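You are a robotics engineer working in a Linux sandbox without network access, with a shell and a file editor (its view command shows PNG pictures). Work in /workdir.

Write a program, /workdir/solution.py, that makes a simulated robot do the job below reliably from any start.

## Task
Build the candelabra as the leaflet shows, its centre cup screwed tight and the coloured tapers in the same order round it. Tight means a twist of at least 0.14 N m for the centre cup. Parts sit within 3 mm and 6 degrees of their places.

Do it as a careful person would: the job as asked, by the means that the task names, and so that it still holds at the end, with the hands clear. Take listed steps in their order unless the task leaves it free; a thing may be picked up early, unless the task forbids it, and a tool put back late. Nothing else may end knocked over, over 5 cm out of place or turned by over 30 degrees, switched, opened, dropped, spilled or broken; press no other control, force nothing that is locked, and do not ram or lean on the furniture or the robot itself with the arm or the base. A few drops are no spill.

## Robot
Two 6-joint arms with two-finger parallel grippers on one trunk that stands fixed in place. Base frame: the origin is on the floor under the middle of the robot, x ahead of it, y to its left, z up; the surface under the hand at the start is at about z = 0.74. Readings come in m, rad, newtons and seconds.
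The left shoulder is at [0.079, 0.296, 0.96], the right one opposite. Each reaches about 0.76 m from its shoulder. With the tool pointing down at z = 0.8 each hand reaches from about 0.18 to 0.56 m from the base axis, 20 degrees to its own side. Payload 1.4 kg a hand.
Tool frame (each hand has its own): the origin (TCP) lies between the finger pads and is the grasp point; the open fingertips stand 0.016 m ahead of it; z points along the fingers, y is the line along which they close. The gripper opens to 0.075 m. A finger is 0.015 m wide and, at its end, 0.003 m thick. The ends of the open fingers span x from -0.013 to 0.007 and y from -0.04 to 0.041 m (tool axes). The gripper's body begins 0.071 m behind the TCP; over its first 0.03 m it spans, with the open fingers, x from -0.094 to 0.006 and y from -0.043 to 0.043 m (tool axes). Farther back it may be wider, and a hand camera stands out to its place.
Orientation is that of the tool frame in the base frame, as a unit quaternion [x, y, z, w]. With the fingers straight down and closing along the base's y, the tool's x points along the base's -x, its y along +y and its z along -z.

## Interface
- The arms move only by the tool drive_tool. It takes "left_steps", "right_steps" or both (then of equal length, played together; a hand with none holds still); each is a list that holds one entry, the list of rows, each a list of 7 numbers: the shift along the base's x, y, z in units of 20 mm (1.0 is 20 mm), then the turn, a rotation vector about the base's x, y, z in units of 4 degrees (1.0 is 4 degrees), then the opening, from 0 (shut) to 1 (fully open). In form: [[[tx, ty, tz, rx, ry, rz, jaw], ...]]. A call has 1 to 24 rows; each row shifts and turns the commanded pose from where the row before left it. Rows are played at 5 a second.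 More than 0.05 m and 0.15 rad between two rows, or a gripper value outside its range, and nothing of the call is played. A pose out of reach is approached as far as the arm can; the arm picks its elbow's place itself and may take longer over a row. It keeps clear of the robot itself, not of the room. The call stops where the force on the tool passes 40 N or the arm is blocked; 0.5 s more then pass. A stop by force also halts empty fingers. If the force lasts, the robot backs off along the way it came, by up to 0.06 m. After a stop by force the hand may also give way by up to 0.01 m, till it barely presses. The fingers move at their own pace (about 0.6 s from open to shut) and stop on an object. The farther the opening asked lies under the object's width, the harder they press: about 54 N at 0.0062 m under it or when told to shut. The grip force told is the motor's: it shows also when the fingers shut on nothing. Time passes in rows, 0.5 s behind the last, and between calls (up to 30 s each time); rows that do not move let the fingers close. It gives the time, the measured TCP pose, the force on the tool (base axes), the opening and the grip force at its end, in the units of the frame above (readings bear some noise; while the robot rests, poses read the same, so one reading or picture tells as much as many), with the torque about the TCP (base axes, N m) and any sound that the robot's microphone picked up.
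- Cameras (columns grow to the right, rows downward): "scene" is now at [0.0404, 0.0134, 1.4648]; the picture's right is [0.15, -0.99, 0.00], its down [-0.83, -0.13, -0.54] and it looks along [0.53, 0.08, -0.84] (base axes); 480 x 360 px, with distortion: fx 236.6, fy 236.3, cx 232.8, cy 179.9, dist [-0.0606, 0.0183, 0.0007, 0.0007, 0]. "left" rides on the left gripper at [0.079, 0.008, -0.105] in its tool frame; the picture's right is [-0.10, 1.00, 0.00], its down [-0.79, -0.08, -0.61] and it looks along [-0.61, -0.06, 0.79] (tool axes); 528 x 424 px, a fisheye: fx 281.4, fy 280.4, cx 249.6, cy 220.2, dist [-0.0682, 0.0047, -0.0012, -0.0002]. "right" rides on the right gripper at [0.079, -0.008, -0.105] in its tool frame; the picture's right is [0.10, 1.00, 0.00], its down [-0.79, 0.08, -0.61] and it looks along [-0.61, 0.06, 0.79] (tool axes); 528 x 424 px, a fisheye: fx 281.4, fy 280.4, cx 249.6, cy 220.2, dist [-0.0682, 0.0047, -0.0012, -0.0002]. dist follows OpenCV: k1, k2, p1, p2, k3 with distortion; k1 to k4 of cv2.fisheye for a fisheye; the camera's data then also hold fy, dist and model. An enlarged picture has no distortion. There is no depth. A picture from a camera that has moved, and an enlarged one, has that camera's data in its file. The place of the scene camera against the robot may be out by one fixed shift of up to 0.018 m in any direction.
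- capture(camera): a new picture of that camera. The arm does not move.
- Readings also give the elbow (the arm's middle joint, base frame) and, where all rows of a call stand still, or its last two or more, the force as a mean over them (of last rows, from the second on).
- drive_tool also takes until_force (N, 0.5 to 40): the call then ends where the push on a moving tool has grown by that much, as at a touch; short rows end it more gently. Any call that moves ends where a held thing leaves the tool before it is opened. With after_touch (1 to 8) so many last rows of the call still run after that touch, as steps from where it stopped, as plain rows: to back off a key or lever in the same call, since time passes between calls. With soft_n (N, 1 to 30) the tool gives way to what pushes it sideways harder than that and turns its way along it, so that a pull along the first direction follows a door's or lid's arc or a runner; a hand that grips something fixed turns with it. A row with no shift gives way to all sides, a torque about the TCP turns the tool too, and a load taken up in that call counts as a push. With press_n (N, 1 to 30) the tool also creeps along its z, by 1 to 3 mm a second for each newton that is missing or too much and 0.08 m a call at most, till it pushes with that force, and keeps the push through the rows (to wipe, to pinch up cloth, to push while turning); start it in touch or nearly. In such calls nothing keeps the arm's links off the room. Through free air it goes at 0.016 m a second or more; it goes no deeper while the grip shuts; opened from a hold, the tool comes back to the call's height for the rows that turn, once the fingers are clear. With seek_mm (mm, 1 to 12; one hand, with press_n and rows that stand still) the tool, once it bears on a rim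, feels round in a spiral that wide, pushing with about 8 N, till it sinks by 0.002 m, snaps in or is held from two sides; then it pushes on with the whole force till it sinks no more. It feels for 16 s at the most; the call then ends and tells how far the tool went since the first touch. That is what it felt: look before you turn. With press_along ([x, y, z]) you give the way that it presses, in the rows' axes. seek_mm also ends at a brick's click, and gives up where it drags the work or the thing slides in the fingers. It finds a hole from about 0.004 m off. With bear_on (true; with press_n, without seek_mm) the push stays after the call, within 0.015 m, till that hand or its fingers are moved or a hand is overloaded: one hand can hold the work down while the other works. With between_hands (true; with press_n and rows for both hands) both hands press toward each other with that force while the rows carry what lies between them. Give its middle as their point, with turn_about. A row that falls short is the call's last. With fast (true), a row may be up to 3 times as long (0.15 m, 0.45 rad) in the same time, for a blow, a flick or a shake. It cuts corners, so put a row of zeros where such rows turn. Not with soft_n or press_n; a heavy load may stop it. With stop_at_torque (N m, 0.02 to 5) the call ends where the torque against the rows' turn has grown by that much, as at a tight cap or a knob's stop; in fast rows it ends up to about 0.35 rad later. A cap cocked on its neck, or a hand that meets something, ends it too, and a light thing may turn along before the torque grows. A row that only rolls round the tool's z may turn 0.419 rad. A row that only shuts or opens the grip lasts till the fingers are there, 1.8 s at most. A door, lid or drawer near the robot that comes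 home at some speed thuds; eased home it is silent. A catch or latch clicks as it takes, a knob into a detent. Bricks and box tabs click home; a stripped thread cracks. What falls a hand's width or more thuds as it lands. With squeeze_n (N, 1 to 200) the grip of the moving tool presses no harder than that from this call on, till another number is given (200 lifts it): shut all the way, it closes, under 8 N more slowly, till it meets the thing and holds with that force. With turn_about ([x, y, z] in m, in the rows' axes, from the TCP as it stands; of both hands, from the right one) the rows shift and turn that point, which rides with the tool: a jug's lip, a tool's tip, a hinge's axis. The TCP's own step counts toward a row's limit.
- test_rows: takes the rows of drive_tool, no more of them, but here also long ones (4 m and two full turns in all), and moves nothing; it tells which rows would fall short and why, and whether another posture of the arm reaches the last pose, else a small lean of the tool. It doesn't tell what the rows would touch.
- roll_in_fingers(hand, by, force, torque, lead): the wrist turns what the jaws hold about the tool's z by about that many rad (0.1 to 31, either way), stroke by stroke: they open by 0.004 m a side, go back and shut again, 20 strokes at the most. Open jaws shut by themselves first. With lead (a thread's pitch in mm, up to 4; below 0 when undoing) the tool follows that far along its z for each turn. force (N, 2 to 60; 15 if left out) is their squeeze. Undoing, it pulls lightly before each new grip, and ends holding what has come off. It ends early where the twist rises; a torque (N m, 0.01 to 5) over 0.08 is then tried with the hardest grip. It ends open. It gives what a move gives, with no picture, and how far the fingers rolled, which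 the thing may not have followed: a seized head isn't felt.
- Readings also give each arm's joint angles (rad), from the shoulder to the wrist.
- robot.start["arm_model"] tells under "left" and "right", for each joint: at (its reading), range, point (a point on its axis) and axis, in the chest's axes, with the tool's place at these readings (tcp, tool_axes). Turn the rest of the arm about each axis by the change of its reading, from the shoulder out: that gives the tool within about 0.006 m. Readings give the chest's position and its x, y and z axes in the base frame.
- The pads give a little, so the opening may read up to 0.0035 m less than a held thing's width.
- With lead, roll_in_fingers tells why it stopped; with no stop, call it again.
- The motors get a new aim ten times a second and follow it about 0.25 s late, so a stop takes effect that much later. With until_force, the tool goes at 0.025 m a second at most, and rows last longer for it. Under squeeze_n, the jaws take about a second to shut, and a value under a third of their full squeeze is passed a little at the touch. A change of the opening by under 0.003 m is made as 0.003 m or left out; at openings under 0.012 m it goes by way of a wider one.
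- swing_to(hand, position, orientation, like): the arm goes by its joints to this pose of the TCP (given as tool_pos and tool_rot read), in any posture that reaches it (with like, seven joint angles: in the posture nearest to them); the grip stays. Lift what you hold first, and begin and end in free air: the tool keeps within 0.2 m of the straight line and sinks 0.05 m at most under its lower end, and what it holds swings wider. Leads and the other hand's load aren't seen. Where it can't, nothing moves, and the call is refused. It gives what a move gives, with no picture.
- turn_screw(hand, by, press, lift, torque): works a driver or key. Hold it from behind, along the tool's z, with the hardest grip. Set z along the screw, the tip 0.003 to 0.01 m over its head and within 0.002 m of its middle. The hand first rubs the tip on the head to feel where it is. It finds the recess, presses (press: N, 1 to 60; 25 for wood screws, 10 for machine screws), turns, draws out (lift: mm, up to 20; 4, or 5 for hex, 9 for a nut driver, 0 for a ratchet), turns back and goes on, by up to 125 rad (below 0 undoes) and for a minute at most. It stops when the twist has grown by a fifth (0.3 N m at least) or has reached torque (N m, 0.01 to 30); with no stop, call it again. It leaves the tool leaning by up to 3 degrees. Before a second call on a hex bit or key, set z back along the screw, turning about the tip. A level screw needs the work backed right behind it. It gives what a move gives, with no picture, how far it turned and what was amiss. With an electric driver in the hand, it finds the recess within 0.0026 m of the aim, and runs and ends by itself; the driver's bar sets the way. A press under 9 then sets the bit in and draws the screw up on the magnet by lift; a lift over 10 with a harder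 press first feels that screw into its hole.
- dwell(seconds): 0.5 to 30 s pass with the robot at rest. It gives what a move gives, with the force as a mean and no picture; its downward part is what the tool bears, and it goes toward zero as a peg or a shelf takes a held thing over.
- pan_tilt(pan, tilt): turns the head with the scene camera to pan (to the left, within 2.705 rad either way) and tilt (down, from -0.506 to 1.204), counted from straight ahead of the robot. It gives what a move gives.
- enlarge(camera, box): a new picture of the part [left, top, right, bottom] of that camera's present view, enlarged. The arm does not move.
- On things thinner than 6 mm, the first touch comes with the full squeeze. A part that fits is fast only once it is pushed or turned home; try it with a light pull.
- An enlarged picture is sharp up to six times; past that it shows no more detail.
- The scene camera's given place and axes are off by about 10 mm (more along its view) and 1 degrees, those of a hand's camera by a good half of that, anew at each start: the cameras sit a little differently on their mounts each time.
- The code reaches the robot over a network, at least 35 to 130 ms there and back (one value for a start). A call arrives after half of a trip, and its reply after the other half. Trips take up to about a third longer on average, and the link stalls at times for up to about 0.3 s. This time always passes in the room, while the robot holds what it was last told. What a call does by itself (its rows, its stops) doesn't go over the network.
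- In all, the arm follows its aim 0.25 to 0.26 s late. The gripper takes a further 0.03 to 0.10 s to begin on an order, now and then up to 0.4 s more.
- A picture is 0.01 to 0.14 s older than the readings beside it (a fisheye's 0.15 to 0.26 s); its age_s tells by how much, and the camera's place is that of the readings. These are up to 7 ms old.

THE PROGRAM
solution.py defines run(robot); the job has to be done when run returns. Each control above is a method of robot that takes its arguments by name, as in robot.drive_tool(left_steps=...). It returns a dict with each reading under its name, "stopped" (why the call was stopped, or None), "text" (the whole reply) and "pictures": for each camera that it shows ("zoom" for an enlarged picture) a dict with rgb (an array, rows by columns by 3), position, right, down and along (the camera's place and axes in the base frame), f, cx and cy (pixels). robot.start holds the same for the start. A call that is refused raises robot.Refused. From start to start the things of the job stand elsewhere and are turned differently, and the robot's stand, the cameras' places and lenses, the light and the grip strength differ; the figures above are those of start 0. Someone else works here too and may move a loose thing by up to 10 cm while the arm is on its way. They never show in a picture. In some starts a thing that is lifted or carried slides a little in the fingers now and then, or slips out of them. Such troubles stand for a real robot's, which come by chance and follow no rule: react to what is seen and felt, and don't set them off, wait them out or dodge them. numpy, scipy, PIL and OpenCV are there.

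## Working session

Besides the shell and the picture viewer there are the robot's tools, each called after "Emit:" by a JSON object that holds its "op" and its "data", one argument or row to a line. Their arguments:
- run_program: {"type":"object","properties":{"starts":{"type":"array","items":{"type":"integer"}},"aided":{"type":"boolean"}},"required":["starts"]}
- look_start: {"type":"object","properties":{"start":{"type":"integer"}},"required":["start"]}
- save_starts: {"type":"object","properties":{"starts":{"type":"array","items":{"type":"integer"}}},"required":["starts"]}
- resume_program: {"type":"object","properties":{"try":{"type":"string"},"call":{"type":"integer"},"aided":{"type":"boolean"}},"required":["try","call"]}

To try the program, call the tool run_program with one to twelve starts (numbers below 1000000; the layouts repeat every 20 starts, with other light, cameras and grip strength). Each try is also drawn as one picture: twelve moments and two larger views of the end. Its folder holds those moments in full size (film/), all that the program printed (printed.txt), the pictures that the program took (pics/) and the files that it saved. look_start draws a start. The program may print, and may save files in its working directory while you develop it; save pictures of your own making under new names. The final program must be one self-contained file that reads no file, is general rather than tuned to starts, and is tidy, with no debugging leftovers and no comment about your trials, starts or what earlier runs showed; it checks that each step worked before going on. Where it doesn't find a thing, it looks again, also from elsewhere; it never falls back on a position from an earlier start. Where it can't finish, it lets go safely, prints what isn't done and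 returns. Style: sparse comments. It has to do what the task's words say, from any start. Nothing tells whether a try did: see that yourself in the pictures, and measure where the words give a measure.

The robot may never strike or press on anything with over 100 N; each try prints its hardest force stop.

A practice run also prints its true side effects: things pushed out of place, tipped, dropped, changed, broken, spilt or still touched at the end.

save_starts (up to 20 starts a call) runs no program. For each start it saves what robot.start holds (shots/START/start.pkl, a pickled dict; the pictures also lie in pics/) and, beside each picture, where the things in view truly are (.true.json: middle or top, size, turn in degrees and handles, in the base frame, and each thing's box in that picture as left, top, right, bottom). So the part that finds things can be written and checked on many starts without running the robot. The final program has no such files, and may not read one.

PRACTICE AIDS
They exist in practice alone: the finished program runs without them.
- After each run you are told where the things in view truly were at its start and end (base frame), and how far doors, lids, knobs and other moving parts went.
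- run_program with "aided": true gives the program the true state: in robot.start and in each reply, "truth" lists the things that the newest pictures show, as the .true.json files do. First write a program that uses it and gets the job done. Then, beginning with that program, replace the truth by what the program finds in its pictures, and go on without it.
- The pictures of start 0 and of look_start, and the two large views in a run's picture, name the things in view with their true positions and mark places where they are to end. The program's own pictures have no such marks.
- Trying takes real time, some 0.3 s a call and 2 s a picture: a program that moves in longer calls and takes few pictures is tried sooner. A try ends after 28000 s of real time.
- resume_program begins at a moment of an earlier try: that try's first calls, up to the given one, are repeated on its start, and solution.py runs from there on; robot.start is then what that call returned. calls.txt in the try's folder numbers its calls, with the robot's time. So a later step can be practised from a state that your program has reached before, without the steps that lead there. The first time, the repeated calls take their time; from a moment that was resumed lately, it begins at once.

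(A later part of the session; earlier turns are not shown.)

```bash
cd /workdir && cat src/85_work*
```

```text
# ---------------------------------------------------------------- what one hand does

SEATED = spread(0.5, 2.5)
JUST_PUT = spread(np.array([0.5, 0.5, 2.5]), 3)
GRASP_SLACK, ENTRY_SLACK = spread(np.array([1.8, 1.8, 1.2]), 2.5), spread(np.array([0.7, 0.7, 2]), 1.3)
TIGHT = 0.35  # N m as read, of which the wrist's friction may be 0.15


def root_of(body):
    return root_of(body.on) if body.on else body


def grip_doubt(seat, slip=1):
    """How a part may have moved in the fingers, in its own axes: mostly it swivels between the pads."""
    lever = np.eye(6)
    lever[:3, 3:] = -skew(seat[:3, 3] - PAD)
    lever = np.kron(np.eye(2), seat[:3, :3].T) @ lever
    return lever @ np.diag(spread(1.2 * np.array([slip, 1, slip]), np.array([1.5, 3, 1.5]) * slip) ** 2) @ lever.T


class Worker:
    """Fetches parts and puts them in, guided by the hand's camera."""

    def __init__(self, hand, room, planner):
        self.hand, self.room, self.planner, self.grip = hand, room, planner, None
        self.home = self.aloft(1.1)

    def aloft(self, outward):
        yaw = outward if self.hand.side == "left" else -outward
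        return pose(tool_axes(yaw, 0), self.hand.chain.base + 0.24 * heading(yaw) + UP)

    def calibrate(self):
        for outward in (0, 0.4, -0.3, 0.8):
            self.hand.follow([self.hand.solve(self.aloft(outward))[0]], still=1)
            if self.hand.calibrate():
                return
        raise Failed(f"the {self.hand.side} camera does not show the fingers")

    def travel(self, goal):
        self.hand.follow(self.planner.route(self.hand, goal), still=1)

    def parked(self):
        return norm(self.hand.body.p - self.home[:3, 3]) < 0.04

    def park(self):
        if not self.parked():
            self.travel(self.home)

    def look(self, target, point=None, twice=False):
        """Corrects the poses of the hand, of what it holds, and of a target and its neighbours."""
        hand = self.hand
        wanted = [target] + [hand.held] * (hand.held not in (None, target))
        framed = [b.point(b.shape.hull) for b in (wanted if point is None else wanted[1:])]
        point = target.middle() if point is None else point
        framed = np.vstack([point, point + 0.04 * np.eye(3), point - 0.04 * np.eye(3)] + framed)
        pictures = [hand.picture(framed, 25)] + ([self.room.picture(framed)] if twice else [])
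        lost = self.locate(pictures, wanted, point, 1) and self.locate(pictures, wanted, point, 4)
        if lost:
            raise Failed(f"the {lost.name} is not where it was expected")

    def locate(self, pictures, wanted, point, widen):
        """Fits the bodies round a point to the pictures; returns one of the wanted ones if it was not found."""
        hand, room, target, picture = self.hand, self.room, wanted[0], pictures[0]
        seen = [b for b in room.boards + room.parts if in_sight(picture, b)]
        near = sorted(seen, key=lambda b: norm(b.middle() - point) - b.shape.radius)[:7]
        shown = list(dict.fromkeys(wanted + near))
        roots = {root_of(b) for b in shown}
        tied = [b for b in room.boards + room.parts if root_of(b) in roots]
        ties = {b: Tie(b, b.doubt, b.on, b.seat) for b in tied} | {hand.body: hand.tie()}
        if root_of(target) in room.parts:
            ties[root_of(target)].weight /= widen ** 2
        fit = Fit([picture], shown, list(ties.values()), room.boards + room.parts + [hand.body])
        before = {b: b.T for b in ties}
        reach = np.clip(3 * fit.slack(picture, target, target.middle()), 16, 130)
        standing = [b for b in shown if b is not hand.held]
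        rigid = Fit([picture], standing, [ties[b] for b in (hand.body, hand.held) if b], fit.others)
        rigid.seek(picture, standing, reach, 4).refine((3, 2), 200)
        if hand.held:
            ties[hand.held].T = self.find_held(picture, fit.others)
        if target is not hand.held and target.match < 0.6:
            fit.seek(picture, [target], min(reach, 40 * widen), 2)
        fit.refine((3, 2, 1.2, 0.8))
        lost = next((b for b in wanted if not self.found(fit, b)), None)
        if not lost and len(pictures) > 1:
            fit = self.from_above(fit, pictures[1], wanted)
        for body, T in before.items():
            if lost or body in room.parts and not body.on and body.seat is None and body is not target:
                body.T = T
        if not lost:
            at = fit.slot[hand.body]
            hand.learn(fit.covariance[at, at])
            for body in tied:
                if body.name == "foot" and not body.on:
                    body.seat, body.doubt = levelled(body.T, TABLE), FLAT
        return lost

    def found(self, fit, body):
        """A part of the candelabra or on a board that hardly shows is vouched for by the others there."""
        if fit.sought[body] < 70 and root_of(body).name in ("foot", "board"):
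            return sum(fit.found[b] for b in fit.shown if root_of(b) is root_of(body)) > 12
        return body.match > 0.42 and fit.found[body] > 25

    def find_held(self, picture, others):
        """Fits the held part, and returns the seat to expect it in: a new one if it has slid in the fingers."""
        hand, part = self.hand, self.hand.held
        fit = Fit([picture], [part], [Tie(part, part.doubt, hand.body, part.seat)], others)
        evidence = fit.seek(picture, [part], 24, 2).evidence(part)
        kept, match = part.T, part.match
        if match < 0.67:
            pad, axes = hand.body.point(PAD), hand.T[:3, :3]
            turns = [rot(swivel * DEG * axes[:, 1]) @ rot(spin * DEG * kept[:3, :3] @ self.grip.axis)
                     for swivel in (-24, -12, 0, 12, 24) for spin in ((0,) if self.grip.round else (-12, 0, 12))]
            poses = [shifted(turned_about(hand.T @ part.seat, pad, R), slide * MM * axes[:, 2]) for R in turns for slide in (0, 9)]
            fit = Fit([picture], [part], [Tie(part, grip_doubt(part.seat, 5), hand.body, part.seat)], others)
            if fit.ransack(part, poses, 30) > 1.15 * evidence + 8 and part.match > 0.5:
                return inv(hand.T) @ part.T
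        part.T, part.match = kept, match
        return part.seat

    def from_above(self, fit, picture, wanted):
        """Adds the scene camera's picture to a fit, which settles the depth along the hand camera's view."""
        picture.carrier = Body("head", None, self.room.head.T)
        tie = Tie(picture.carrier, spread(8, 0.6))
        above = Fit([picture], fit.shown, [tie], fit.others)
        above.seek(picture, [b for b in fit.shown if root_of(b) is root_of(wanted[0])], 50).refine((3, 2, 1.5), 200)
        if above.match < 0.35:
            return fit
        return Fit(fit.pictures + [picture], fit.shown, fit.ties + [tie], fit.others).refine((3, 2, 1.5, 1, 0.8))

    def scan(self, name, point):
        """Looks round a point for a lost part, and tells whether it is there."""
        room, hand = self.room, self.hand
        picture = hand.picture(point[None], 200)
        known = [body for body in room.boards + room.parts if in_sight(picture, body)]
        Fit([picture], known, [hand.tie()], [hand.body]).seek(picture, known, 50, 4).refine((3, 2), 200)
        survey = Survey(room, picture)
        survey.table &= ~grown(covered(picture, [b for b in known if b in room.parts] + room.fixtures[:1] + [hand.body]), 13)
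        survey.hunt(name)
        hand.update()
        for body in survey.found[:1]:
            body.doubt = 2 * LYING
            room.parts.append(body)
        return bool(survey.found)

    def take(self, part, hold, kind=None):
        hand, kind = self.hand, kind or KINDS[part.name]
        hand.jaw = kind.opening / 0.075
        with self.planner.attempt(part.T @ hold):
            self.travel(backed(part.T @ hold, Planner.STANDOFF))
            self.look(part)
            hand.line(backed(part.T @ hold, 28 * MM))
            self.look(part)
            self.grasp(part, hold, kind)

    def grasp(self, part, hold, kind):
        hand, self.grip = self.hand, kind
        hand.settle(part.T @ hold, PAD, GRASP_SLACK, 3)
        hand.open_to(0, kind.squeeze)
        if not kind.fits(hand.width):
            hand.open_to(kind.opening)
            raise Failed(f"the fingers did not close on the {part.name}")
        seat = inv(hand.T) @ part.T
        middle, axis = apply(seat, apply(hold, PAD)), seat[:3, :3] @ kind.axis
        seat = shifted(turned_about(seat, middle, align(axis, axis * (1, 0, 1))), -middle[1] * EY)
        hand.held, part.on, part.seat, part.doubt = part, hand.body, seat, grip_doubt(seat)
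        hand.update()

    def lift(self):
        hand = self.hand
        goal = shifted(hand.T, Planner.RISE * UP)
        for _ in range(2):
            if goal[2, 3] - hand.T[2, 3] > 8 * MM:
                hand.line(goal, 0.008)

    def let_go(self, doubt, on=None, seat=None):
        hand, part = self.hand, self.hand.held
        hand.relax()
        hand.held, part.on, part.seat, part.doubt = None, on, seat, doubt
        hand.open_to(self.grip.opening)

    def draw_back(self):
        hand = self.hand
        poses = np.array([backed(hand.T, by * MM) for by in range(5, 56, 5)])
        hand.through(poses[:max(4, np.cumprod(hand.solve(poses)[1] > 0.02).sum())])

    def slide_foot(self, foot, hold, goal):
        """Slides the foot by its hub, pulling upward a little so that its friction does not tip it."""
        self.take(foot, hold)
        way = between(foot.T, goal)
        poses = [shifted(nudged(foot.T, way * share), 12 * MM * UP) for share in np.linspace(0, 1, 16)]
        try:
            self.hand.through(np.array(poses + [goal]) @ inv(foot.seat), 0.012, False)
        finally:
            self.let_go(FLAT * (3, 3, 1, 1, 1, 3))
            foot.seat = levelled(foot.T, TABLE)
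            self.room.move(foot, foot.seat)
        self.draw_back()
        self.look(foot)

    def lay_down(self, T):
        """Lays the held part on the ground, and leaves it to the next survey to find how it has come to rest."""
        hand, part = self.hand, self.hand.held
        self.travel(shifted(T, Planner.HOVER * UP) @ inv(part.seat))
        with contextlib.suppress(Failed):
            self.look(part)
        hand.line(shifted(T, -3 * MM * UP) @ inv(part.seat), 0.005, False)
        self.let_go(LYING)
        self.draw_back()

    def recover(self):
        """After trouble: forgets a part that has left the fingers, and gets clear of things."""
        hand, part = self.hand, self.hand.held
        if part and not self.grip.fits(hand.width):
            self.room.parts.remove(part)
            self.let_go(None)
        if self.parked() or self.planner.clearance(hand, hand.q[None])[0][0] > 15 * MM:
            return
        if hand.held:
            self.lift()
        else:
            self.draw_back()

    def sees_tip(self):
        return self.planner.in_view(self.hand, self.grip, inv(self.hand.held.seat)[None])[0] > 0

    def place_for(self, empty):
        """The best of the empty places for the part in the hand, if it is still held well enough for any."""
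        part = self.hand.held
        try:
            self.look(part)
        except Failed:
            return None
        holds = (SPINS if self.grip.round else SPINS[:1]) @ inv(part.seat)
        rated = [(self.planner.to_put(self.hand, part, place.T, holds).max(), place) for place in empty
                 if place.name == part.name and self.grip is KINDS[part.name] and self.sees_tip()]
        score, place = max(rated, key=lambda pair: pair[0], default=(0, None))
        return place if score > 0.1 else None

    def spin_for(self, place):
        """How the held part is best turned about its axis, if it is round."""
        hand, part = self.hand, self.hand.held
        spins = SPINS if self.grip.round else SPINS[:1]
        scores = self.planner.to_put(hand, part, place.T, spins @ inv(part.seat))
        if not scores.any():
            raise Failed(f"the {part.name} can't be put in as it is held")
        return spins[np.argmax(scores * (1 + 0.3 * (np.roll(scores, 1) + np.roll(scores, -1))))]

    def gauge(self, place, spin):
        """Looks, and tells how far aside of its place the held part's tip is, how high, and how it leans."""
        part, tip = self.hand.held, self.grip.tip
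        self.look(place.on, place.T[:3, 3], True)
        away = apply(inv(place.T @ spin), part.point(tip)) - tip
        return norm(away[:2]), away[2], norm(between(place.T @ spin, part.T)[3:])

    def lower(self, place, spin, height, free=True):
        """Takes the held part to a height over its place."""
        hand, part = self.hand, self.hand.held
        goal, tip = shifted(place.T @ spin, height * UP) @ inv(part.seat), apply(part.seat, self.grip.tip)
        if free:
            hand.settle(goal, tip, ENTRY_SLACK, 3)
        else:
            hand.nudge(goal, tip, ENTRY_SLACK * (1, 1, 0.5, 1, 1, 1), False)
        return self.gauge(place, spin)

    def wiggle(self, place, spin, heights, radius, rock):
        """Presses the held part down, circling so that it finds its hole, or rocking so that it does not bind."""
        goal, poses = place.T @ spin, []
        for share in np.linspace(0, 1, 31)[1:]:
            swing = min(share / (0.7 if radius > MM else 0.15), 1, (1 - share) / 0.1)
            way = swing * heading(5 * math.pi * share)
            T = shifted(goal, np.interp(share, (0, 0.7), heights) * UP + radius * way)
            poses.append(turned_about(T, goal[:3, 3], rot(rock * (way - 0.5 * swing * goal[:3, 1]))))
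        self.hand.through(np.array(poses) @ inv(self.hand.held.seat), 0.5 * max(radius, rock / 4), False)
        return self.gauge(place, spin)

    def enter(self, place, spin):
        """Starts the held part in its place; returns how high it still is."""
        kind, part = self.grip, self.hand.held
        for radius in (3 * MM, 4 * MM, 5 * MM):
            # A taper's end is easily taken for the rim of its cup, so the last clear look at it is trusted.
            part.doubt = grip_doubt(part.seat, 0.3 if kind is TAPER_KIND else 1)
            for _ in range(3):
                aside, _, lean = self.lower(place, spin, kind.entry + 4 * MM)
                if aside < 1.2 * MM and lean < 2 * DEG:
                    break
            part.doubt = grip_doubt(part.seat)
            if aside > 5 * MM or not self.sees_tip():
                break
            height = self.lower(place, spin, kind.entry - 7 * MM, False)[1]
            if height > kind.entry - 2.2 * MM:
                height = self.wiggle(place, spin, [kind.entry - 6 * MM] * 2, radius, 0)[1]
            if height < kind.entry - 2.2 * MM:
                return height
        raise Failed(f"the {part.name} does not go in")

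    def put_in(self, place, spin):
        kind = self.grip
        self.travel(shifted(place.T @ spin, (kind.entry + Planner.HOVER) * UP) @ inv(self.hand.held.seat))
        self.look(place.on, place.T[:3, 3])
        height = self.enter(place, spin)
        for extra, rock in ((4, 2), (6, 3), (9, 3.5), (12, 4)):
            goal = kind.rest - extra * MM
            if height < kind.rest + 1.2 * MM:
                break
            if not kind.round:
                height = self.wiggle(place, spin, (height - 3 * MM, goal), 0, rock * DEG)[1]
            elif extra < 6:
                height = self.lower(place, spin, goal, False)[1]
            else:
                height = self.wiggle(place, spin, (height - 3 * MM, max(goal, height - 7 * MM)), 2 * MM, 0)[1]

    def mount(self, place):
        """Puts the held part in; if it does not sit right then, it stays a loose part."""
        part, spin = self.hand.held, self.spin_for(place)
        seat = shifted(place.seat @ spin, self.grip.rest * UP)
        with self.planner.attempt(place.T @ spin @ inv(part.seat)):
            self.put_in(place, spin)
        self.let_go(JUST_PUT, place.on, seat)
        self.draw_back()
        self.look(part, None, True)
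        off = between(place.on.T @ seat, part.T)
        if math.hypot(*off[:2], max(off[2], 0)) < 2.8 * MM and norm(off[3:5]) < 5 * DEG:
            place.part, part.doubt = part, SEATED
        else:
            part.seat = inv(place.on.T) @ part.T

    def circle(self, foot, T, angle, step=0.035, free=False, **options):
        """Takes the hand from a pose round the foot's axis, as along the thread."""
        angles = np.linspace(0, angle, int(abs(angle) / 0.15) + 2)[1:]
        poses = [shifted(turned_about(T, foot.p, rot(a * UP)), a / (2 * math.pi) * PITCH * MM * UP) for a in angles]
        self.hand.through(poses, step, free, **options)

    def twist(self, foot, angle, step=0.035, **options):
        """Turns the held cup clockwise on its stud, bearing down a little."""
        cup = self.hand.held
        upright = shifted(turned_about(cup.T, cup.p, align(cup.T[:3, 2], UP)), (foot.p - cup.p) * (1, 1, 0) - 2 * MM * UP)
        self.circle(foot, upright @ inv(cup.seat), -angle, step, **options)

    def wind(self, place, span):
        """Turns the held cup; tells whether that has made it tight."""
        hand, cup, foot = self.hand, self.hand.held, place.on
        count = math.ceil(span / (75 * DEG))
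        for _ in range(count):
            try:
                self.twist(foot, span / count, 0.035 if (cup.p - place.T[:3, 3])[2] > 0.7 * MM else 0.011, stop_at_torque=0.2)
                met = hand.reading("torque")[2] > 0.25
            except Stopped:
                met = True
            foot.doubt = FLAT * (1, 1, 1, 1, 1, 4)
            self.look(foot, place.T[:3, 3])
            if met:
                for lead in (2, 2, 3, 3, 4, 5, 6):
                    self.twist(foot, lead * DEG)
                    if hand.reading("torque")[2] > TIGHT:
                        return True
                return False
        return False

    def stroke(self, place, span, hold):
        """Grips the cup, winds it, and goes back with open fingers unless it is tight."""
        hand, cup, foot = self.hand, place.part, place.on
        facing = levelled(cup.T, 0)[:3, :3]
        self.look(cup)
        self.grasp(cup, hold, CUP_KIND)
        try:
            tight = self.wind(place, span)
        finally:
            self.let_go(JUST_PUT, foot, inv(foot.T) @ pose(facing, (*foot.p[:2], cup.p[2])))
            cup.T = foot.T @ cup.seat
        if not tight:
            start = shifted(cup.T @ hold, 3 * MM * UP)
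            turned = wrap(bearing(start[:3, 1]) - bearing(hand.T[:3, 1]) - span / 2) + span / 2
            self.circle(foot, turned_about(start, foot.p, rot(-turned * UP)), turned, free=True)
        return tight

    def screw(self, place):
        hand, cup = self.hand, place.part
        span, hold = self.planner.stroke(hand, cup)
        hand.jaw = CUP_KIND.opening / 0.075
        with self.planner.attempt(cup.T @ hold):
            self.travel(backed(cup.T @ hold, 22 * MM))
            tight = any(self.stroke(place, span, hold) for _ in range(int(7 * 2 * math.pi / span) + 3))
            self.draw_back()
            if not tight or (cup.p - place.T[:3, 3])[2] > 1.8 * MM:
                raise Failed("the centre cup does not screw down")
        cup.seat, cup.doubt = shifted(cup.seat, place.seat[:3, 3] - cup.seat[:3, 3]), SEATED
```

```bash
cd /workdir && cat src/60_room* src/70_survey*
```

```text
# ---------------------------------------------------------------- the room

def solid_distance(points, half, radius):
    flat = np.abs(points[..., :2]) - half[:2]
    side = np.hypot(*np.moveaxis(np.maximum(flat, 0), -1, 0)) + np.minimum(flat.max(-1), 0) - radius
    end = np.abs(points[..., 2]) - half[2]
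    return np.hypot(np.maximum(side, 0), np.maximum(end, 0)) + np.minimum(np.maximum(side, end), 0)


class Room:
    """What stands on the table, and the scene camera."""

    WORK = np.array(list(itertools.product((0.19, 0.5, 0.84), (-0.56, 0.0, 0.66), (TABLE,))))

    def __init__(self, link):
        self.link = link
        self.boards, self.parts, self.fixtures, self.edge = [], [], [], None
        self.head, self.view = Body("head", None, Picture.stated_pose(link.readings["pictures"]["scene"])), None
        self.stated, self.gaze = self.head.T.copy(), None
        trunk = Shape().box((-200, -380, 0), (135, 380, 1050)).slab((-200, -380, 0), (135, 380, 1050)).done()
        self.trunk = Body("trunk", trunk, np.eye(4))

    def framed(self, data):
        return Picture(data, self.head, inv(self.stated) @ Picture.stated_pose(data))

    def turn_head(self, pan, tilt):
        if (pan, tilt) == self.gaze:
            return
        self.link.call("pan_tilt", pan=pan, tilt=tilt)
        data = self.link.call("capture", camera="scene")["pictures"]["scene"]
        self.head.T = self.head.T @ inv(self.stated) @ Picture.stated_pose(data)
        self.stated = Picture.stated_pose(data)
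        self.view, self.gaze = self.framed(data), (pan, tilt)
        self.link.gains["scene"] = colour_gain(data["rgb"])

    def picture(self, points):
        return self.framed(self.link.close_up("scene", self.view, points, 6, 1 / 6.5, 1))

    def mosaic(self, f=760.0):
        """One sharp picture of the whole work place, put together from enlarged ones."""
        view = self.view
        whole = np.array([view.width, view.height], float)
        pixels = np.clip(view.project(self.WORK), 0, whole)
        low, high, size = pixels.min(0), pixels.max(0), whole * view.f[0] / f * 1.05
        counts = np.ceil((high - low) / size * 1.03).astype(int)
        corners = itertools.product(*[np.linspace(a, b - s, n) for a, b, s, n in zip(low, high, size, counts)])
        tiles = [self.link.enlarge("scene", np.r_[corner, corner + size]) for corner in corners]
        spans = np.array([(np.array([(0, 0), t["rgb"].shape[1::-1]]) - (t["cx"], t["cy"])) * f / t["f"] for t in tiles])
        grid = spans.reshape(*counts, 2, 2)
        origin = np.array([grid[0, :, 0, 0].max(), grid[:, 0, 0, 1].max()]) + 2
        shape = int(grid[-1, :, 1, 0].min() - origin[0]) - 2, int(grid[:, -1, 1, 1].min() - origin[1]) - 2
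        total = np.zeros(shape[::-1] + (4,), np.float32)
        for tile, span in zip(tiles, spans):
            inside = np.pad(np.ones(np.array(tile["rgb"].shape[:2]) - 2, np.uint8), 1)
            weight = cv2.distanceTransform(inside, cv2.DIST_L1, 3)[..., None]
            M = np.c_[np.eye(2) * f / tile["f"], span[0] - origin]
            total += cv2.warpAffine(np.dstack([tile["rgb"] * weight, weight]), M, shape)
        rgb = total[..., :3] / np.maximum(total[..., 3:], 0.1)
        return self.framed({**tiles[0], "rgb": rgb.round().astype(np.uint8), "f": f, "cx": -origin[0], "cy": -origin[1]})

    def assembly(self, body):
        """A body and all that sits on it, each after its bearer."""
        return [body] + [part for other in self.parts if other.on is body for part in self.assembly(other)]

    def move(self, body, T):
        body.T = T
        for part in self.assembly(body)[1:]:
            part.T = part.on.T @ part.seat

    def ground(self, points, margin=0.0):
        """The height of the table or the board under each point."""
        height = np.full(points.shape[:-1], TABLE)
        for board in self.boards:
            inside = (np.abs(apply(inv(board.T), points)[..., :2]) < board.shape.half + margin).all(-1)
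            height[inside] = BOARD
        return height

    def lean_at(self, point):
        """How a dish leans that has its middle there: beside a board it rests on the board's edge."""
        for board in self.boards:
            local = apply(inv(board.T), point)[:2]
            out = board.T[:3, :2] @ (local - np.clip(local, -board.shape.half, board.shape.half))
            if 0.5 * MM < norm(out) < 24 * MM:
                return rot(np.cross(UP, unit(out)) * math.asin((BOARD - TABLE) / (norm(out) + 26 * MM)))
        return np.eye(3)

    def inside(self, point):
        """How far a point is from the table's edge, inward."""
        return cv2.pointPolygonTest(self.edge, (float(point[0]), float(point[1])), True)

    def gaps(self, poses, groups, bodies, most=30 * MM):
        """For points that ride on each pose: the least gap to the bodies, and that to the ground."""
        poses = np.asarray(poses).reshape(-1, 4, 4)
        solids = [(inv(body.T @ T), half, radius) for body in bodies for T, half, radius in body.shape.solids]
        things, ground = np.full(len(poses), most), np.full(len(poses), most)
        for group in groups:
            middle = (group.min(0) + group.max(0)) / 2
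            size = np.linalg.norm(group - middle, axis=1).max()
            centres = poses[:, :3, :3] @ middle + poses[:, :3, 3]
            low = np.flatnonzero(centres[:, 2] - size < BOARD + most)
            points = group @ poses[low, :3, :3].transpose(0, 2, 1) + poses[low, None, :3, 3]
            ground[low] = np.minimum(ground[low], (points[..., 2] - self.ground(points, 2 * MM)).min(1))
            for T, half, radius in solids:
                near = np.flatnonzero(solid_distance(apply(T, centres), half, radius) - size < things)
                if len(near):
                    local = T @ poses[near]
                    points = group @ local[:, :3, :3].transpose(0, 2, 1) + local[:, None, :3, 3]
                    things[near] = np.minimum(things[near], solid_distance(points, half, radius).min(1))
        return things, ground
# ---------------------------------------------------------------- finding things with the scene camera

FLAT = spread(np.array([2, 2, 0.3]), np.array([0.2, 0.2, 1.5]))
STANDING = spread(np.array([2, 2, 1]), np.array([1.5, 1.5, 2]))
LYING = spread(3, 5)


def blobs(mask, least):
    """The pixels of each patch of a mask, largest first."""
    count, labels, stats, _ = cv2.connectedComponentsWithStats(mask.astype(np.uint8))
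    order = [i for i in 1 + np.argsort(-stats[1:, 4]) if stats[i, 4] >= least]
    return [np.argwhere(labels == i)[:, ::-1] for i in order]


def opened(mask, size):
    return cv2.morphologyEx(mask.astype(np.uint8), cv2.MORPH_OPEN, np.ones((size, size), np.uint8)) > 0


def closed(mask, size):
    return cv2.morphologyEx(mask.astype(np.uint8), cv2.MORPH_CLOSE, np.ones((size, size), np.uint8)) > 0


def grown(mask, size):
    return cv2.dilate(mask.astype(np.uint8), np.ones((size, size), np.uint8)) > 0


def filled(mask, pixels):
    """A mask of the convex hull of some pixels."""
    return cv2.fillConvexPoly(np.zeros(mask.shape[:2], np.uint8), cv2.convexHull(pixels.astype(np.int32)), 1) > 0


def silhouette(picture, body, step=1):
    """The top left pixel of a box round a body, and where in the box the body shows."""
    corners = np.clip(picture.project(body.point(body.shape.hull)), -60, (picture.width + 60, picture.height + 60))
    low, high = np.floor(corners.min(0) / step).astype(int), np.ceil(corners.max(0) / step).astype(int)
    grid = np.dstack(np.meshgrid(np.arange(low[0], high[0] + 1), np.arange(low[1], high[1] + 1))) * step
    depth = body.shape.depth(apply(inv(body.T), picture.T[:3, 3]), picture.rays(grid.reshape(-1, 2)) @ body.T[:3, :3])
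    return low, np.isfinite(depth).reshape(grid.shape[:2])


def covered(picture, bodies):
    mask = np.zeros((picture.height, picture.width), bool)
    for body in bodies:
        low, shown = silhouette(picture, body)
        pixels = np.argwhere(shown)[:, ::-1] + low
        mask[tuple(pixels[picture.holds(pixels)].T[::-1])] = True
    return mask


def attitudes(shape, rolls=range(0, 360, 30)):
    """Ways in which a loose part may stand or lie; an arm rests on both its ends."""
    if shape is ARM:
        turns = [[rot(pitch * DEG * EY) @ rot(roll * DEG * EX) for pitch in range(-24, 13)] for roll in rolls]
        return [max(row, key=lambda R: ((shape.hull - shape.middle) @ R[2]).min()) for row in turns]
    return [rot(pitch * DEG * EY) for pitch in {CENTRE_CUP: (0, 98), DISH: (0,), UPTURNED: (180,)}.get(shape, (0, 90))]


def resting_turns(shape):
    return [rot(a * DEG * UP) @ R for R in attitudes(shape) for a in range(0, 360, 360 if abs(R[2, 2]) > 0.999 else 15)]


def read_order(picture):
    """The colours in the leaflet's view from above, clockwise, or None."""
    rgb = picture.smooth()
    light = rgb.sum(-1)
    paper = opened(light > 0.7 * np.percentile(light, 90), 3)
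    drawn = np.ones(light.shape, np.uint8)
    for patch in blobs(paper, 350):
        drawn[tuple(patch.T[::-1])] = 0
    depth = cv2.GaussianBlur(cv2.distanceTransform(drawn, cv2.DIST_L2, 5), (0, 0), 1.5)
    discs = peaks_of(depth, 400, 15)[:, ::-1]
    discs = discs[picture.holds(discs, 8) & (depth[tuple(discs.T[::-1])] > 5)]
    radii = depth[tuple(discs.T[::-1])]
    names = [name for name in WAX if name != "white"]
    for middle, radius in zip(discs, radii):
        away = np.linalg.norm(discs - middle, axis=1) / (radius + 1e-6)
        cups = discs[(abs(away - 1.55) < 0.35) & (abs(radii - 0.35 * radius) < 0.12 * radius)]
        if len(cups) != 5 or norm(cups.mean(0) - middle) > 0.3 * radius:
            continue
        cups = sorted(cups, key=lambda cup: bearing(cup - middle))
        colours = np.array([cv2.getRectSubPix(rgb, (int(0.22 * radius) + 1,) * 2, cup.astype(float)).mean((0, 1)) for cup in cups])
        hues, wanted = (unit(c - c.mean(1, keepdims=True)) for c in (colours, np.array([WAX[name] for name in names])))
        likeness = hues @ wanted.T
        best = linear_sum_assignment(-likeness)[1]
        if likeness[range(5), best].min() > 0.6:
            return [names[i] for i in best]
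    return None


class Survey:
    """Finds things in one picture of the whole work place."""

    def __init__(self, room, picture):
        self.room, self.picture, self.rgb = room, picture, picture.smooth()
        self.bare = greenish(self.rgb) & (self.rgb[..., 1] > 1.1 * self.rgb[..., 0])
        patches = blobs(opened(self.bare, 15), 20000)
        if not patches:
            raise Failed("the table is not in sight")
        self.outline = cv2.convexHull(np.vstack(patches).astype(np.int32))[:, 0]
        self.table = filled(self.rgb, self.outline)
        self.found, self.taken = [], np.zeros_like(self.table)

    def add(self, body):
        self.found.append(body)
        self.taken |= covered(self.picture, [body])

    def mask(self, shape):
        """Where the picture has a shape's colour."""
        tint = shape.tint(self.rgb)
        if shape.tint is brass_tint:
            off_boards = ~grown(covered(self.picture, self.room.boards), 5)
            return (tint > np.where(off_boards, 0.25, 0.62)) & self.table
        if shape.tint is black_tint:
            return (tint > 0.4) & (self.rgb.sum(-1) < 450) & ~(greenish(self.rgb) & (tint < 0.9)) & self.table
        if shape is TAPERS["white"]:
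            return (tint > 0.9) & (self.rgb.min(-1) > 115) & self.table
        return (tint > 0.6) & self.table

    def leaflet(self):
        """Finds the leaflet by its lower edge, and leaves it out of all later searches."""
        red, green, least = self.rgb[..., 0], self.rgb[..., 1], self.rgb.min(-1)
        pale = red / (green + 1) + 0.25 * least / np.median(least[self.table]) > 1.2
        paper = pale & (least > 115) & (brass_tint(self.rgb) < 0.05)
        cards = blobs(closed(opened(paper & self.table, 5), 9), 2500)
        if not cards:
            raise Failed("the leaflet is not in sight")
        sheet = min(cards, key=lambda card: card[:, 1].min() // 20)
        corners = cv2.approxPolyDP(cv2.convexHull(sheet.astype(np.int32)), 3, True)[:, 0]
        sides = [(a, b) for a, b in zip(corners, np.roll(corners, -1, 0)) if b[0] < a[0]]
        right, left = self.picture.on_level(np.array(max(sides, key=lambda side: side[0][0] - side[1][0])), TABLE)
        size = (0, -5, 0), (130, norm(left - right) / MM + 5, 330)
        card = Body("leaflet", Shape().box(*size).slab(*size).done(),
                    pose(rot((bearing(left - right) - 90 * DEG) * UP), right))
        self.table &= ~(grown(filled(self.rgb, sheet), 3) & (brass_tint(self.rgb) < 0.7))
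        self.table[:int(self.picture.project(card.point([0, 0.15, 0.035]))[1]) - 25] = False
        return card

    def clutter(self):
        """Other things on the table, as boxes to keep clear of."""
        other = self.table & ~greenish(self.rgb) & ~grown(self.taken | covered(self.picture, self.room.boards), 21)
        boxes = []
        for patch in blobs(closed(opened(other, 7), 25), 2500):
            points = self.picture.on_level(patch[::5], TABLE + 10 * MM)[:, :2]
            centre, (a, b), angle = cv2.minAreaRect((points / MM).astype(np.float32))
            size = (-a / 2, -b / 2, 0), (a / 2, b / 2, 40)
            boxes.append(Body("clutter", Shape().box(*size).slab(*size).done(),
                              pose(rot(angle * DEG * UP), np.r_[np.array(centre) * MM, TABLE])))
        return boxes

    def board(self, shape, patch):
        """The best fit of a board to a patch of pixels."""
        centre, size, angle = cv2.minAreaRect(self.picture.on_level(patch[::7], BOARD)[:, :2].astype(np.float32))
        eye, tried = self.picture.T[:3, 3], []
        scale = np.clip(2.07 * math.sqrt(shape.half.prod() / np.prod(size)), 0.94, 1.06)
        for quarter, nearer in itertools.product(range(4), (1, scale)):
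            T = pose(rot((angle + 90 * quarter) * DEG * UP), eye + nearer * ((*centre, TABLE) - eye))
            tried.append(Body("board", shape, T, FLAT))
            fit = Fit([self.picture], tried[-1:], [Tie(tried[-1], spread(20, np.array([1, 1, 4])))])
            fit.seek(self.picture, tried[-1:], 24, 1).refine((3, 1.5), 200)
        return max(tried, key=lambda board: board.match)

    def boards(self):
        """Finds both boards, and by them the height and lean of the camera."""
        brass = brass_tint(self.rgb)
        wood = opened((wood_tint(self.rgb) > 0.15) & (brass > 0.03) & (brass < 0.62) & self.table, 5)
        patches = [patch[wood[tuple(patch.T[::-1])]] for patch in blobs(opened(self.table & ~self.bare, 31), 9000)]
        patches = sorted((patch for patch in patches if len(patch) > 4000), key=len)[-2:]
        if len(patches) < 2:
            raise Failed("the boards are not in sight")
        pairs = [[self.board(shape, patch) for shape, patch in zip((RACK, TRAY), order)] for order in (patches, patches[::-1])]
        boards = max(pairs, key=lambda pair: pair[0].match + pair[1].match)
        head, level = self.room.head, spread(np.array([30, 30, 0.1]), np.array([0.02, 0.02, 4]))
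        ties = [Tie(b, level, T=levelled(b.T, TABLE)) for b in boards]
        Fit([self.picture], boards, ties + [Tie(head, spread(np.array([6, 6, 14]), 1))]).refine((3, 3, 2, 1.2, 1))
        if min(b.match for b in boards) < 0.35:
            raise Failed("the boards are not in sight")
        for board in boards:
            board.seat = levelled(board.T, TABLE)
        self.room.boards = boards
        self.room.edge = self.picture.on_level(self.outline, TABLE)[:, :2].astype(np.float32)

    def share(self, body, mask):
        """How much of a body's free outline has its colour."""
        shown = covered(self.picture, [body]) & ~self.taken
        return (shown & mask).sum() / (shown.sum() + 30)

    def evenness(self, dish):
        """How little the light varies round a dish's hole: an upright one shows its dark inner wall there."""
        ring = np.array([r * MM * heading(a) for r in (17, 19, 21, 23) for a in np.arange(0, 6.2, 0.13)])
        pixels = self.picture.project(dish.point(ring)).round().astype(int)
        light = self.rgb[tuple(pixels[self.picture.holds(pixels)].T[::-1])].sum(-1)
        return np.percentile(light, 8) / (np.median(light) + 1)

    def fit(self, body, doubt):
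        return Fit([self.picture], [body], [Tie(body, doubt)], self.found + self.room.boards)

    def racked_arms(self):
        rack, mask = self.room.boards[0], self.mask(ARM)
        for k in range(-2, 3):
            seat = pose(rot(90 * DEG * UP) @ rot(3 * DEG * EY), (52 * MM * k, -20.6 * MM, 29.9 * MM))
            arm = Body("arm", ARM, rack.T @ seat, spread(1, 2), rack, seat)
            self.fit(arm, spread(np.array([1, 1, 0.5]), 1.5)).refine((3, 2, 1))
            if arm.match > 0.45 and self.share(arm, mask) > 0.6:
                self.add(arm)

    def stood_tapers(self):
        tray = self.room.boards[1]
        for x, y in itertools.product((54.3, 114.3), (-68, 0, 68)):
            seat = pose(None, np.array([x, y, 8]) * MM)
            tapers = [Body(name, TAPERS[name], tray.T @ seat, spread(1, 2), tray, seat) for name in WAX if not self.named(name)]
            shares = [self.share(taper, self.mask(taper.shape)) for taper in tapers]
            if tapers and max(shares) > 0.35:
                taper = tapers[int(np.argmax(shares))]
                self.fit(taper, spread(np.array([0.7, 0.7, 0.3]), 1.5)).refine((3, 2, 1))
                if taper.match > 0.35:
                    self.add(taper)

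    def named(self, name):
        return [body for body in self.found if body.name == name]

    def lay(self, body):
        """Slides a body along the line of sight till it rests on the ground."""
        if body.name == "dish":
            body.T = turned_about(body.T, body.middle(), self.room.lean_at(body.p) @ attitudes(body.shape)[0] @ body.T[:3, :3].T)
        ray = unit(body.middle() - self.picture.T[:3, 3])
        points = body.point(body.shape.hull)
        body.T = shifted(body.T, ray * (points[:, 2] - self.room.ground(points, -3 * MM)).min() / -ray[2])
        higher = np.array([shifted(body.T, -by * MM * ray) for by in range(0, 40, 4)])
        gaps = self.room.gaps(higher, [body.shape.hull], self.room.boards + self.named("foot"), 0.0)[0]
        body.T = higher[np.argmax(gaps > -4 * MM)]

    def guesses(self, name, shape, turns, patch, worth):
        """Bodies whose outlines cover most of the colour near a patch, and their twins with the same outline."""
        centre = self.picture.on_level(patch.mean(0), BOARD + 10 * MM)
        low, high = patch.min(0) // 2, patch.max(0) // 2
        guesses = []
        for R in turns:
            body = Body(name, shape, pose(R, centre - R @ shape.middle))
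            self.lay(body)
            corner, shown = silhouette(self.picture, body, 2)
            size = np.array(shown.shape[::-1])
            start, end = np.minimum(low, high - size) - 6, np.maximum(high, low + size) + 6
            window = worth[start[1] + 400:end[1] + 400, start[0] + 400:end[0] + 400]
            _, score, _, at = cv2.minMaxLoc(cv2.matchTemplate(window, shown.astype(np.float32), cv2.TM_CCORR))
            pixel = self.picture.project(body.middle()) + 2 * (start + at - corner)
            body.T = shifted(body.T, self.picture.on_level(pixel, body.middle()[2]) - body.middle())
            guesses.append((score, body))
        guesses.sort(key=lambda guess: -guess[0])
        best = [body for score, body in guesses[:5] if score > 0.75 * guesses[0][0] and score > 40]
        ray = unit(centre - self.picture.T[:3, 3])
        twins = [(np.eye(3) - 2 * np.outer(ray, ray)) @ b.T[:3, :3] @ np.diag([1, -1, 1]) @ b.T[:3, :3].T for b in best]
        return best + [Body(name, shape, turned_about(b.T, b.middle(), R)) for b, R in zip(best, twins) if name != "dish"]

    def hunt(self, *names):
        """Finds loose parts of one colour."""
        sorts = [sort for sort in SORTS if sort[0] in names]
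        mask, passed = self.mask(sorts[0][1]), np.zeros_like(self.table)
        while True:
            missing = [(name, shape) for name, shape, count in sorts if len(self.named(name)) < count]
            left = mask & ~grown(self.taken, 5) & ~passed
            patches = blobs(closed(opened(left, 3), 7), 220)
            if not missing or not patches:
                return
            worth = np.pad(np.where(self.taken, 0, np.where(left, 1, -0.6))[::2, ::2].astype(np.float32), 400)
            results = [(0.0, None)]
            for name, shape in missing:
                for body in self.guesses(name, shape, resting_turns(shape), patches[0], worth):
                    for widths in ((4, 2.5, 1.5, 1), (4, 2.5, 1.5, 1), (1.5, 1)):
                        self.lay(body)
                        doubt = FLAT * 2 if name == "dish" else spread(1, 3) * widths[0]
                        fit = self.fit(body, doubt).refine(widths, 220 if widths[0] > 2 else 2000)
                    share = self.share(body, mask)
                    if body.match > 0.4 and share > 0.55 and (shape is not UPTURNED or self.evenness(body) > 0.81):
                        results.append(((body.match - 0.35) * fit.sought[body] * share * (1 + (shape is UPTURNED)), body))
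            body = max(results, key=lambda result: result[0])[1]
            if body:
                body.doubt = STANDING if tilt_of(body.T) < 2 * DEG else LYING
                self.add(body)
            else:
                passed[tuple(patches[0].T[::-1])] = True

    def candelabra(self, foot, members):
        """Finds the foot with what was built on it, and keeps the members that are still there."""
        glare = (self.rgb[..., 0] > 150) & ~self.bare
        mask = closed(((brass_tint(self.rgb) > 0.3) | glare) & self.table & ~covered(self.picture, self.room.boards), 11)
        hubs = [self.picture.on_level(patch.mean(0), TABLE + 0.07) - 0.07 * UP for patch in blobs(opened(mask, 15), 900)[:4]]
        yaws = range(0, 360, 18) if members else range(0, 72, 24)
        starts = [foot.T] * bool(members) + [pose(rot(yaw * DEG * UP) @ foot.T[:3, :3], hub) for yaw in yaws for hub in hubs]
        seats = [inv(body.on.T) @ body.T for body in members]
        results, before = [], foot.T
        for start in starts:
            foot.T = levelled(start, TABLE)
            for body, seat in zip(members, seats):
                body.T = body.on.T @ seat
            ties = [Tie(foot, FLAT * (8, 8, 1, 1, 1, 8))] + [Tie(body, spread(0.2, 0.4), body.on) for body in members]
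            fit = Fit([self.picture], [foot] + members, ties, self.room.boards)
            fit.seek(self.picture, fit.shown, 24, 1).refine((3, 1.5, 1), 200)
            results.append((fit.match, fit.poses()))
            if members and fit.match > 0.58:
                break
        match, poses = max(results, key=lambda result: result[0], default=(0, None))
        if match < 0.45:
            self.room.move(foot, before)
            raise Failed("the foot is not in sight")
        fit.restore(poses)
        foot.seat, foot.doubt = levelled(foot.T, TABLE), FLAT
        self.add(foot)
        for body in members:
            hidden = covered(self.picture, [b for b in [foot] + members if b.shape.tint is not body.shape.tint])
            shown = covered(self.picture, [body]) & ~hidden
            if body.on in self.found and (self.mask(body.shape) & shown).sum() > 0.25 * (shown.sum() - 150):
                self.add(body)
```

```bash
cd /workdir && cat dev/state.py dev/ed.py dev/ex_log.py; cat dev/svtest.py
```

```text
exec(open('/workdir/dev/svtest.py').read().split("if __name__")[0])
def job_at(r,call):
    """A Job in the state just before the look of that call (fixtures from the first survey)."""
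    D=run_data(r); i=[k for k,s in enumerate(D['surveys']) if 'found' in s][0]
    job,pic,s,_=job_of(r,i); job.survey(()); room=job.room
    rec=[x for x in D['looks'] if x['call']<=call][-1]
    B=[Body(n,shape_of(n,i),T.copy(),db,None,None if seat is None else seat.copy()) for i,(n,T,db,on,seat) in enumerate(rec['state'])]
    for w in job.workers:
        h=w.hand; mine=[x for x in D['looks'] if x['side']==h.side]; x=([y for y in mine if y['call']<=call] or mine or [None])[-1 if any(y['call']<=call for y in mine) else 0]
        if x: h.error,h.view.mount=x['error'].copy(),x['mount']
    h=[w.hand for w in job.workers if w.hand.side==rec['side']][0]
    h.q=rec['q']; h.body.T=rec['T0'].copy()
    for b,s in zip(B,rec['state']):
        b.on=None if s[3] in (None,-2) else (B+[h.body])[s[3]]
        if b.on is h.body: h.held=b
    room.boards,room.parts=B[:2],B[2:]
    job.foot=[b for b in B if b.name=='foot'][0]; job.arms[0].base.part=job.foot
    for pl in job.places:
        pl.part=None
        if pl.on:
            for b in B:
                if b.on is pl.on and (b.name==pl.name or pl.name is None and b.name in WAX) and norm(b.p-pl.T[:3,3])<4*MM: pl.part=b
    return job,rec
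def sub(f,a,b,n=1):
    s=open(f).read(); assert a in s,(f,a); open(f,'w').write(s.replace(a,b) if n==0 else s.replace(a,b,n))
def cut(f,a,b,new):
    s=open(f).read(); i=s.index(a); j=s.index(b,i) if b else len(s); open(f,'w').write(s[:i]+new+s[j:])
G,SH,F,PA,H,R,S,P,W,J=['/workdir/src/'+n+'.py' for n in '10_geom 20_shape 30_fit 40_parts 50_hand 60_room 70_survey 80_plan 85_work 90_job'.split()]
X='/workdir/dev/ex_log.py'
import pickle, time, traceback, os
_LOG=open('log.txt','w'); _N=[0]; _POSES=[]; _CALLS=[]; _SENDS=[]; _T0=time.time()
def say(*a): _LOG.write(' '.join(str(x) for x in a)+chr(10)); _LOG.flush()
def _f(v,n=1): return '['+' '.join('%.*f'%(n,x) for x in np.ravel(v))+']'
_call=Link.call
def _logged_call(self,name,**k):
    _N[0]+=1
    r=_call(self,name,**k); _CALLS.append((name,k,{**r,'pictures':{c:{a:b for a,b in d.items() if a!='rgb'} for c,d in r.get('pictures',{}).items()}}))
    if name not in ('enlarge',):
        side='right' if 'right_steps' in k or k.get('hand')=='right' else 'left'
        say('   #%d %s t=%.1f %s n=%s F=%s w=%.1f %s'%(_N[0],name,r.get('t',0),side[0],len(k.get(side+'_steps',[[]])[0]),_f(r.get(side+'_contact_force',[])),1e3*r.get(side+'_gripper_width',0),r.get('stopped') or ''), [l for l in r['text'].split(chr(10)) if 'sound' in l or 'reach' in l] if 'sound' in r['text'] or 'out of reach' in r['text'] else '')
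    return r
Link.call=_logged_call
def _draw(fit,name):
    ims=[]
    for pic in fit.pictures:
        im=np.ascontiguousarray(pic.rgb[...,::-1]).copy()
        for e in fit.edges:
            if e.picture is pic:
                for p,w in zip(e.view()[0],e.linear(1.0)[1]):
                    cv2.circle(im,(int(p[0]*16),int(p[1]*16)),10,(255,0,255) if w>.5 else (255,60,0),-1,cv2.LINE_AA,4)
        cv2.putText(im,name,(4,16),0,.5,(0,0,255),1); ims.append(im)
    H=max(i.shape[0] for i in ims); cv2.imwrite('o%s.jpg'%name.split()[0],np.hstack([np.pad(i,((0,H-i.shape[0]),(0,0),(0,0))) for i in ims]),[1,88])
_look=Worker.look; _grade=Fit.grade; _LAST=[None]
def _g(self): _grade(self); _LAST[0]=self
Fit.grade=_g
_restore=Fit.restore
def _logged_look(self,target,*a,**k):
    h=self.hand; T0=h.T.copy(); rel0=inv(h.T)@target.T; seat0=h.held.seat.copy() if h.held else None; t=time.process_time()
    state=[(b.name,b.T.copy(),b.doubt,None if not b.on else (self.room.boards+self.room.parts+[h.body]).index(b.on) if b.on in self.room.boards+self.room.parts+[h.body] else -2,None if b.seat is None else b.seat.copy()) for b in self.room.boards+self.room.parts]
    rec=dict(state=state,side=h.side,q=h.q.copy(),error=h.error.copy(),doubt=h.doubt.copy(),mount=h.view.mount,width=h.width,target=(self.room.boards+self.room.parts).index(target),args=(a,k),call=_N[0]+1,lag=h.lag.copy(),T0=T0,held=h.held and h.held.name)
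    ok=False
    try:
        r=_look(self,target,*a,**k); ok=True; return r
    finally:
        fit=_LAST[0]; d=between(rel0,inv(h.T)@target.T); rec.update(ok=ok,T=h.T.copy()); _POSES.append(rec)
        rec['cam']=_CALLS[rec['call']-1][2]['pictures'].get('zoom',{}); rec['gain']=h.link.gains[h.side]; rec['gain2']=h.link.gains['scene']; rec['above']=_POSES2.get(_N[0])
        s='LOOK #%d %s %s moved %s %s'%(rec['call'],'ok' if ok else 'LOST',target.name,_f(d[:3]/MM),_f(d[3:]/DEG))
        if h.held: d=between(seat0,h.held.seat); s+=' held %s %s'%(_f(d[:3]/MM),_f(d[3:]/DEG))
        say(s,' '.join('%s%.2f/%d'%(b.name[:2],b.match,fit.sought[b]) for b in fit.shown[:5]),'%.1fs'%(time.process_time()-t))
        if not ok or len(_POSES)%3==0: _draw(fit,'%04d %s'%(rec['call'],target.name))
Worker.look=_logged_look
def _wrap(cls,name,show=None):
    f=getattr(cls,name)
    def g(self,*a,**k):
        if not show: say('>>',name,*[getattr(x,'name','') for x in a],'call',_N[0])
        r=f(self,*a,**k)
        if show: say('  ',name,show(self,r,*a))
        return r
    setattr(cls,name,g)
for _n in ('take','mount','slide_foot','screw','lay_down'): _wrap(Worker,_n)
_wrap(Worker,'mount',lambda s,r,p:'RESULT %s %s %s'%(p.name,'ok' if p.part else 'CROOKED',_f(between(p.part.on.T@p.part.seat,p.part.T)/np.repeat([MM,DEG],3)) if p.part else ''))
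_wrap(Worker,'twist',lambda s,r,foot,a,*k:'%.0f z %.2f yaw %.1f tq %.2f'%(a/DEG,(s.hand.held.p[2]-foot.p[2])/MM,bearing(foot.T[:3,0])/DEG,s.hand.reading('torque')[2]))
_wrap(Job,'next_move',lambda s,r,*a:'none' if not r else '%s %s at %s tilt %.0f lean %.0f -> %s'%(r[0].hand.side,r[1].name,_f(r[1].p,3),tilt_of(r[1].T)/DEG,180-tilt_of(r[2])/DEG,_f(r[3].T[:3,3],3)))
_mosaic=Room.mosaic; _MOS=[]
def _m(self,*a):
    p=_mosaic(self,*a); _MOS.append(p); cv2.imwrite('m%04d.png'%_N[0],p.rgb[...,::-1]); _SURVEYS.append(dict(call=_N[0],f=p.f,centre=p.centre,mount=p.mount,head=self.head.T.copy(),parts=[(b.name,b.T.copy(),b.on and b.on.name) for b in self.parts])); return p
Room.mosaic=_m; _SURVEYS=[]
_survey=Job.survey
def _s(self,g):
    t=time.process_time(); _survey(self,g); pic=_MOS[-1]; fit=Fit([pic],self.room.parts,[],self.room.boards); fit.trace()
    for e in fit.edges: e.search(3)
    _draw(fit,'%04d survey'%_N[0]); _SURVEYS[-1]['found']=[(b.name,b.T.copy(),b.on and b.on.name) for b in self.room.parts]
    say('SURVEY call %d found %d members %d foot %s %.0f  %.0fs'%(_N[0],len(self.room.parts),len(self.members()),_f(self.foot.p,3),bearing(self.foot.T[:3,0])/DEG,time.process_time()-t),[p.name for p in self.tapers])
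Job.survey=_s
_print=print
def print(*a):
    say('PRINT',*a,'call',_N[0])
    if not str(a[0]).startswith('Trouble'): _print(*[str(x)[:70] for x in a])
def _off(self,r,place,spin,*a):
    part=self.hand.held; g=place.T@spin; tip=KINDS[part.name].tip
    return 'to %.1f: %s %s'%(np.ravel(a[0])[-1]/MM,_f((apply(inv(g),part.point(tip))-tip)/MM),_f(log_rot(g[:3,:3].T@part.T[:3,:3])/DEG))+(' R' if len(a)>2 and a[2] else ' C' if len(a)>2 else '')
_wrap(Worker,'lower',_off); _wrap(Worker,'wiggle',_off)
_above=Worker.from_above
def _ab(self,fit,pic,wanted):
    h=self.hand; rel=lambda:apply(inv(wanted[0].T),wanted[-1].point(KINDS[wanted[-1].name].tip)); p0=rel(); r=_above(self,fit,pic,wanted)
    _POSES2[_N[0]]=dict(head=self.room.head.T.copy(),mount=pic.mount,f=pic.f,centre=pic.centre)
    say('   above',r is not fit,_f((rel()-p0)/MM),' '.join('%s%.2f/%d'%(e.body.name[:2],e.linear(1.0)[1].mean(),len(e.local)) for e in r.edges if e.picture is pic and e.body in wanted)); return r
Worker.from_above=_ab; _POSES2={}
_wrap(Worker,'scan',lambda s,r,*a:str(r)); _wrap(Hand,'ease_off')
_wrap(Planner,'route',lambda s,r,*a:'%d nodes'%len(r))
_send=Hand.send
def _logged_send(self,aims,*a,**k):
    rec=dict(side=self.side,q0=self.q.copy(),lag0=self.lag.copy(),aims=np.array(aims),call=_N[0]+1,held=self.held and self.held.name); _SENDS.append(rec)
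    try: return _send(self,aims,*a,**k)
    finally: rec.update(q1=self.q.copy())
Hand.send=_logged_send
_run=run
def run(robot):
    try: _run(robot)
    except Exception: say(traceback.format_exc()); _print(traceback.format_exc()[-200:])
    pickle.dump(dict(surveys=_SURVEYS,looks=_POSES,calls=_CALLS,sends=_SENDS,start={k:v for k,v in robot.start.items() if k!='truth'}),open('looks.pkl','wb')); say('real',time.time()-_T0)
exec(open('/workdir/dev/devlib.py').read())
# svtest.py [run:index ...] : runs Job.survey on recorded mosaics
from multiprocessing import Pool
def job_of(r,i,warp=None):
    link,room,pic,s=mosaic_of(r,i)
    if warp: pic=Picture({'rgb':warp(pic.rgb),'f':pic.f[0],'cx':pic.centre[0],'cy':pic.centre[1]},room.head,pic.mount)
    class R: start=run_data(r)['start']
    job=Job(R); job.room=room; job.planner.room=room; room.mosaic=lambda: pic; room.turn_head=lambda *a:None
    for w in job.workers: w.park=w.recover=lambda:None; w.room=room
    job.read_leaflet=lambda card:setattr(job,'card',card)
    P=s['parts']; foot=[T for n,T,on in P if n=='foot']
    if foot: job.foot.T=foot[0].copy()
    for pl in job.places:
        if pl.on:
            for n,T,on in P:
                if on==pl.on.name and (n==pl.name or pl.name is None and n in WAX) and norm(T[:3,3]-pl.T[:3,3])<4*MM:
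                    pl.part=Body(n,shape_of(n,0),T.copy(),SEATED,pl.on,inv(pl.on.T)@T)
    held=[n for n,T,on in P if on in HANDS]
    return job,pic,s,held
def one(a):
    r,i=a[:2]; warp=WARPS[a[2]] if len(a)>2 else None
    job,pic,s,held=job_of(r,i,warp); m=len(job.members()); t=time.time()
    try: job.survey(())
    except Failed as e: return f'{a} FAILED {e}'
    want={'arm':5,'dish':6,'centre cup':1,'foot':1,**dict.fromkeys(WAX,1)}
    for n in [b.name for b in job.room.parts]+held: want[n]-=1
    miss={k:v for k,v in want.items() if v}
    if warp or not i:
        c=job.card; ref=json.load(open('/workdir/tmp/cards.json')).get(str(int(r.split('start')[1])%20)) if os.path.exists('/workdir/tmp/cards.json') else None
        if not ref: print('CARD',a,c.p.round(3),round(bearing(c.T[:3,0])/DEG),c.shape.hull[:,1].max().round(3))
        elif norm(c.p[:2]-ref)>.035: miss['card']=c.p.round(2)
    if os.environ.get('DRAW'): cv2.imwrite('/workdir/tmp/sv_%s_%d.png'%(r,i),overlay(pic,job.room.parts+job.room.boards,(),1,True,40))
    return f'{a} miss {miss} members {len(job.members())}/{m} {time.time()-t:.0f}s' if miss or m!=len(job.members()) else None
def gam(g,k): return lambda rgb: np.clip((rgb/128.)**g*128*np.array(k),0,255).astype(np.uint8)
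WARPS={'red':gam(1,(1.05,1,.98)),'cyan':gam(1,(.95,1,1.02)),'hi':gam(1.2,(1.05,1.02,1)),'lo':gam(.82,(.97,1,1.02))}
if __name__=='__main__':
    if sys.argv[1:] and ':' in sys.argv[1]: L=[(a.split(':')[0],int(a.split(':')[1])) for a in sys.argv[1:]]
    else:
        L=[]
        for d in sorted(sum([glob.glob(f'/workdir/runs/{p}*/looks.pkl') for p in sys.argv[1:] or ['014','016']],[])):
            r=d.split('/')[-2]; n=len(run_data(r)['surveys']); L+=[(r,int(i)) for i in sorted(set(np.linspace(0,n-1,min(n,4)).astype(int)))]
            if os.environ.get('WARP'): L+=[(r,0,w) for w in WARPS]
    with Pool(2) as p:
        out=[o for o in p.map(one,L,1) if o]
    print(len(L),'surveys');print('\n'.join(out))
```

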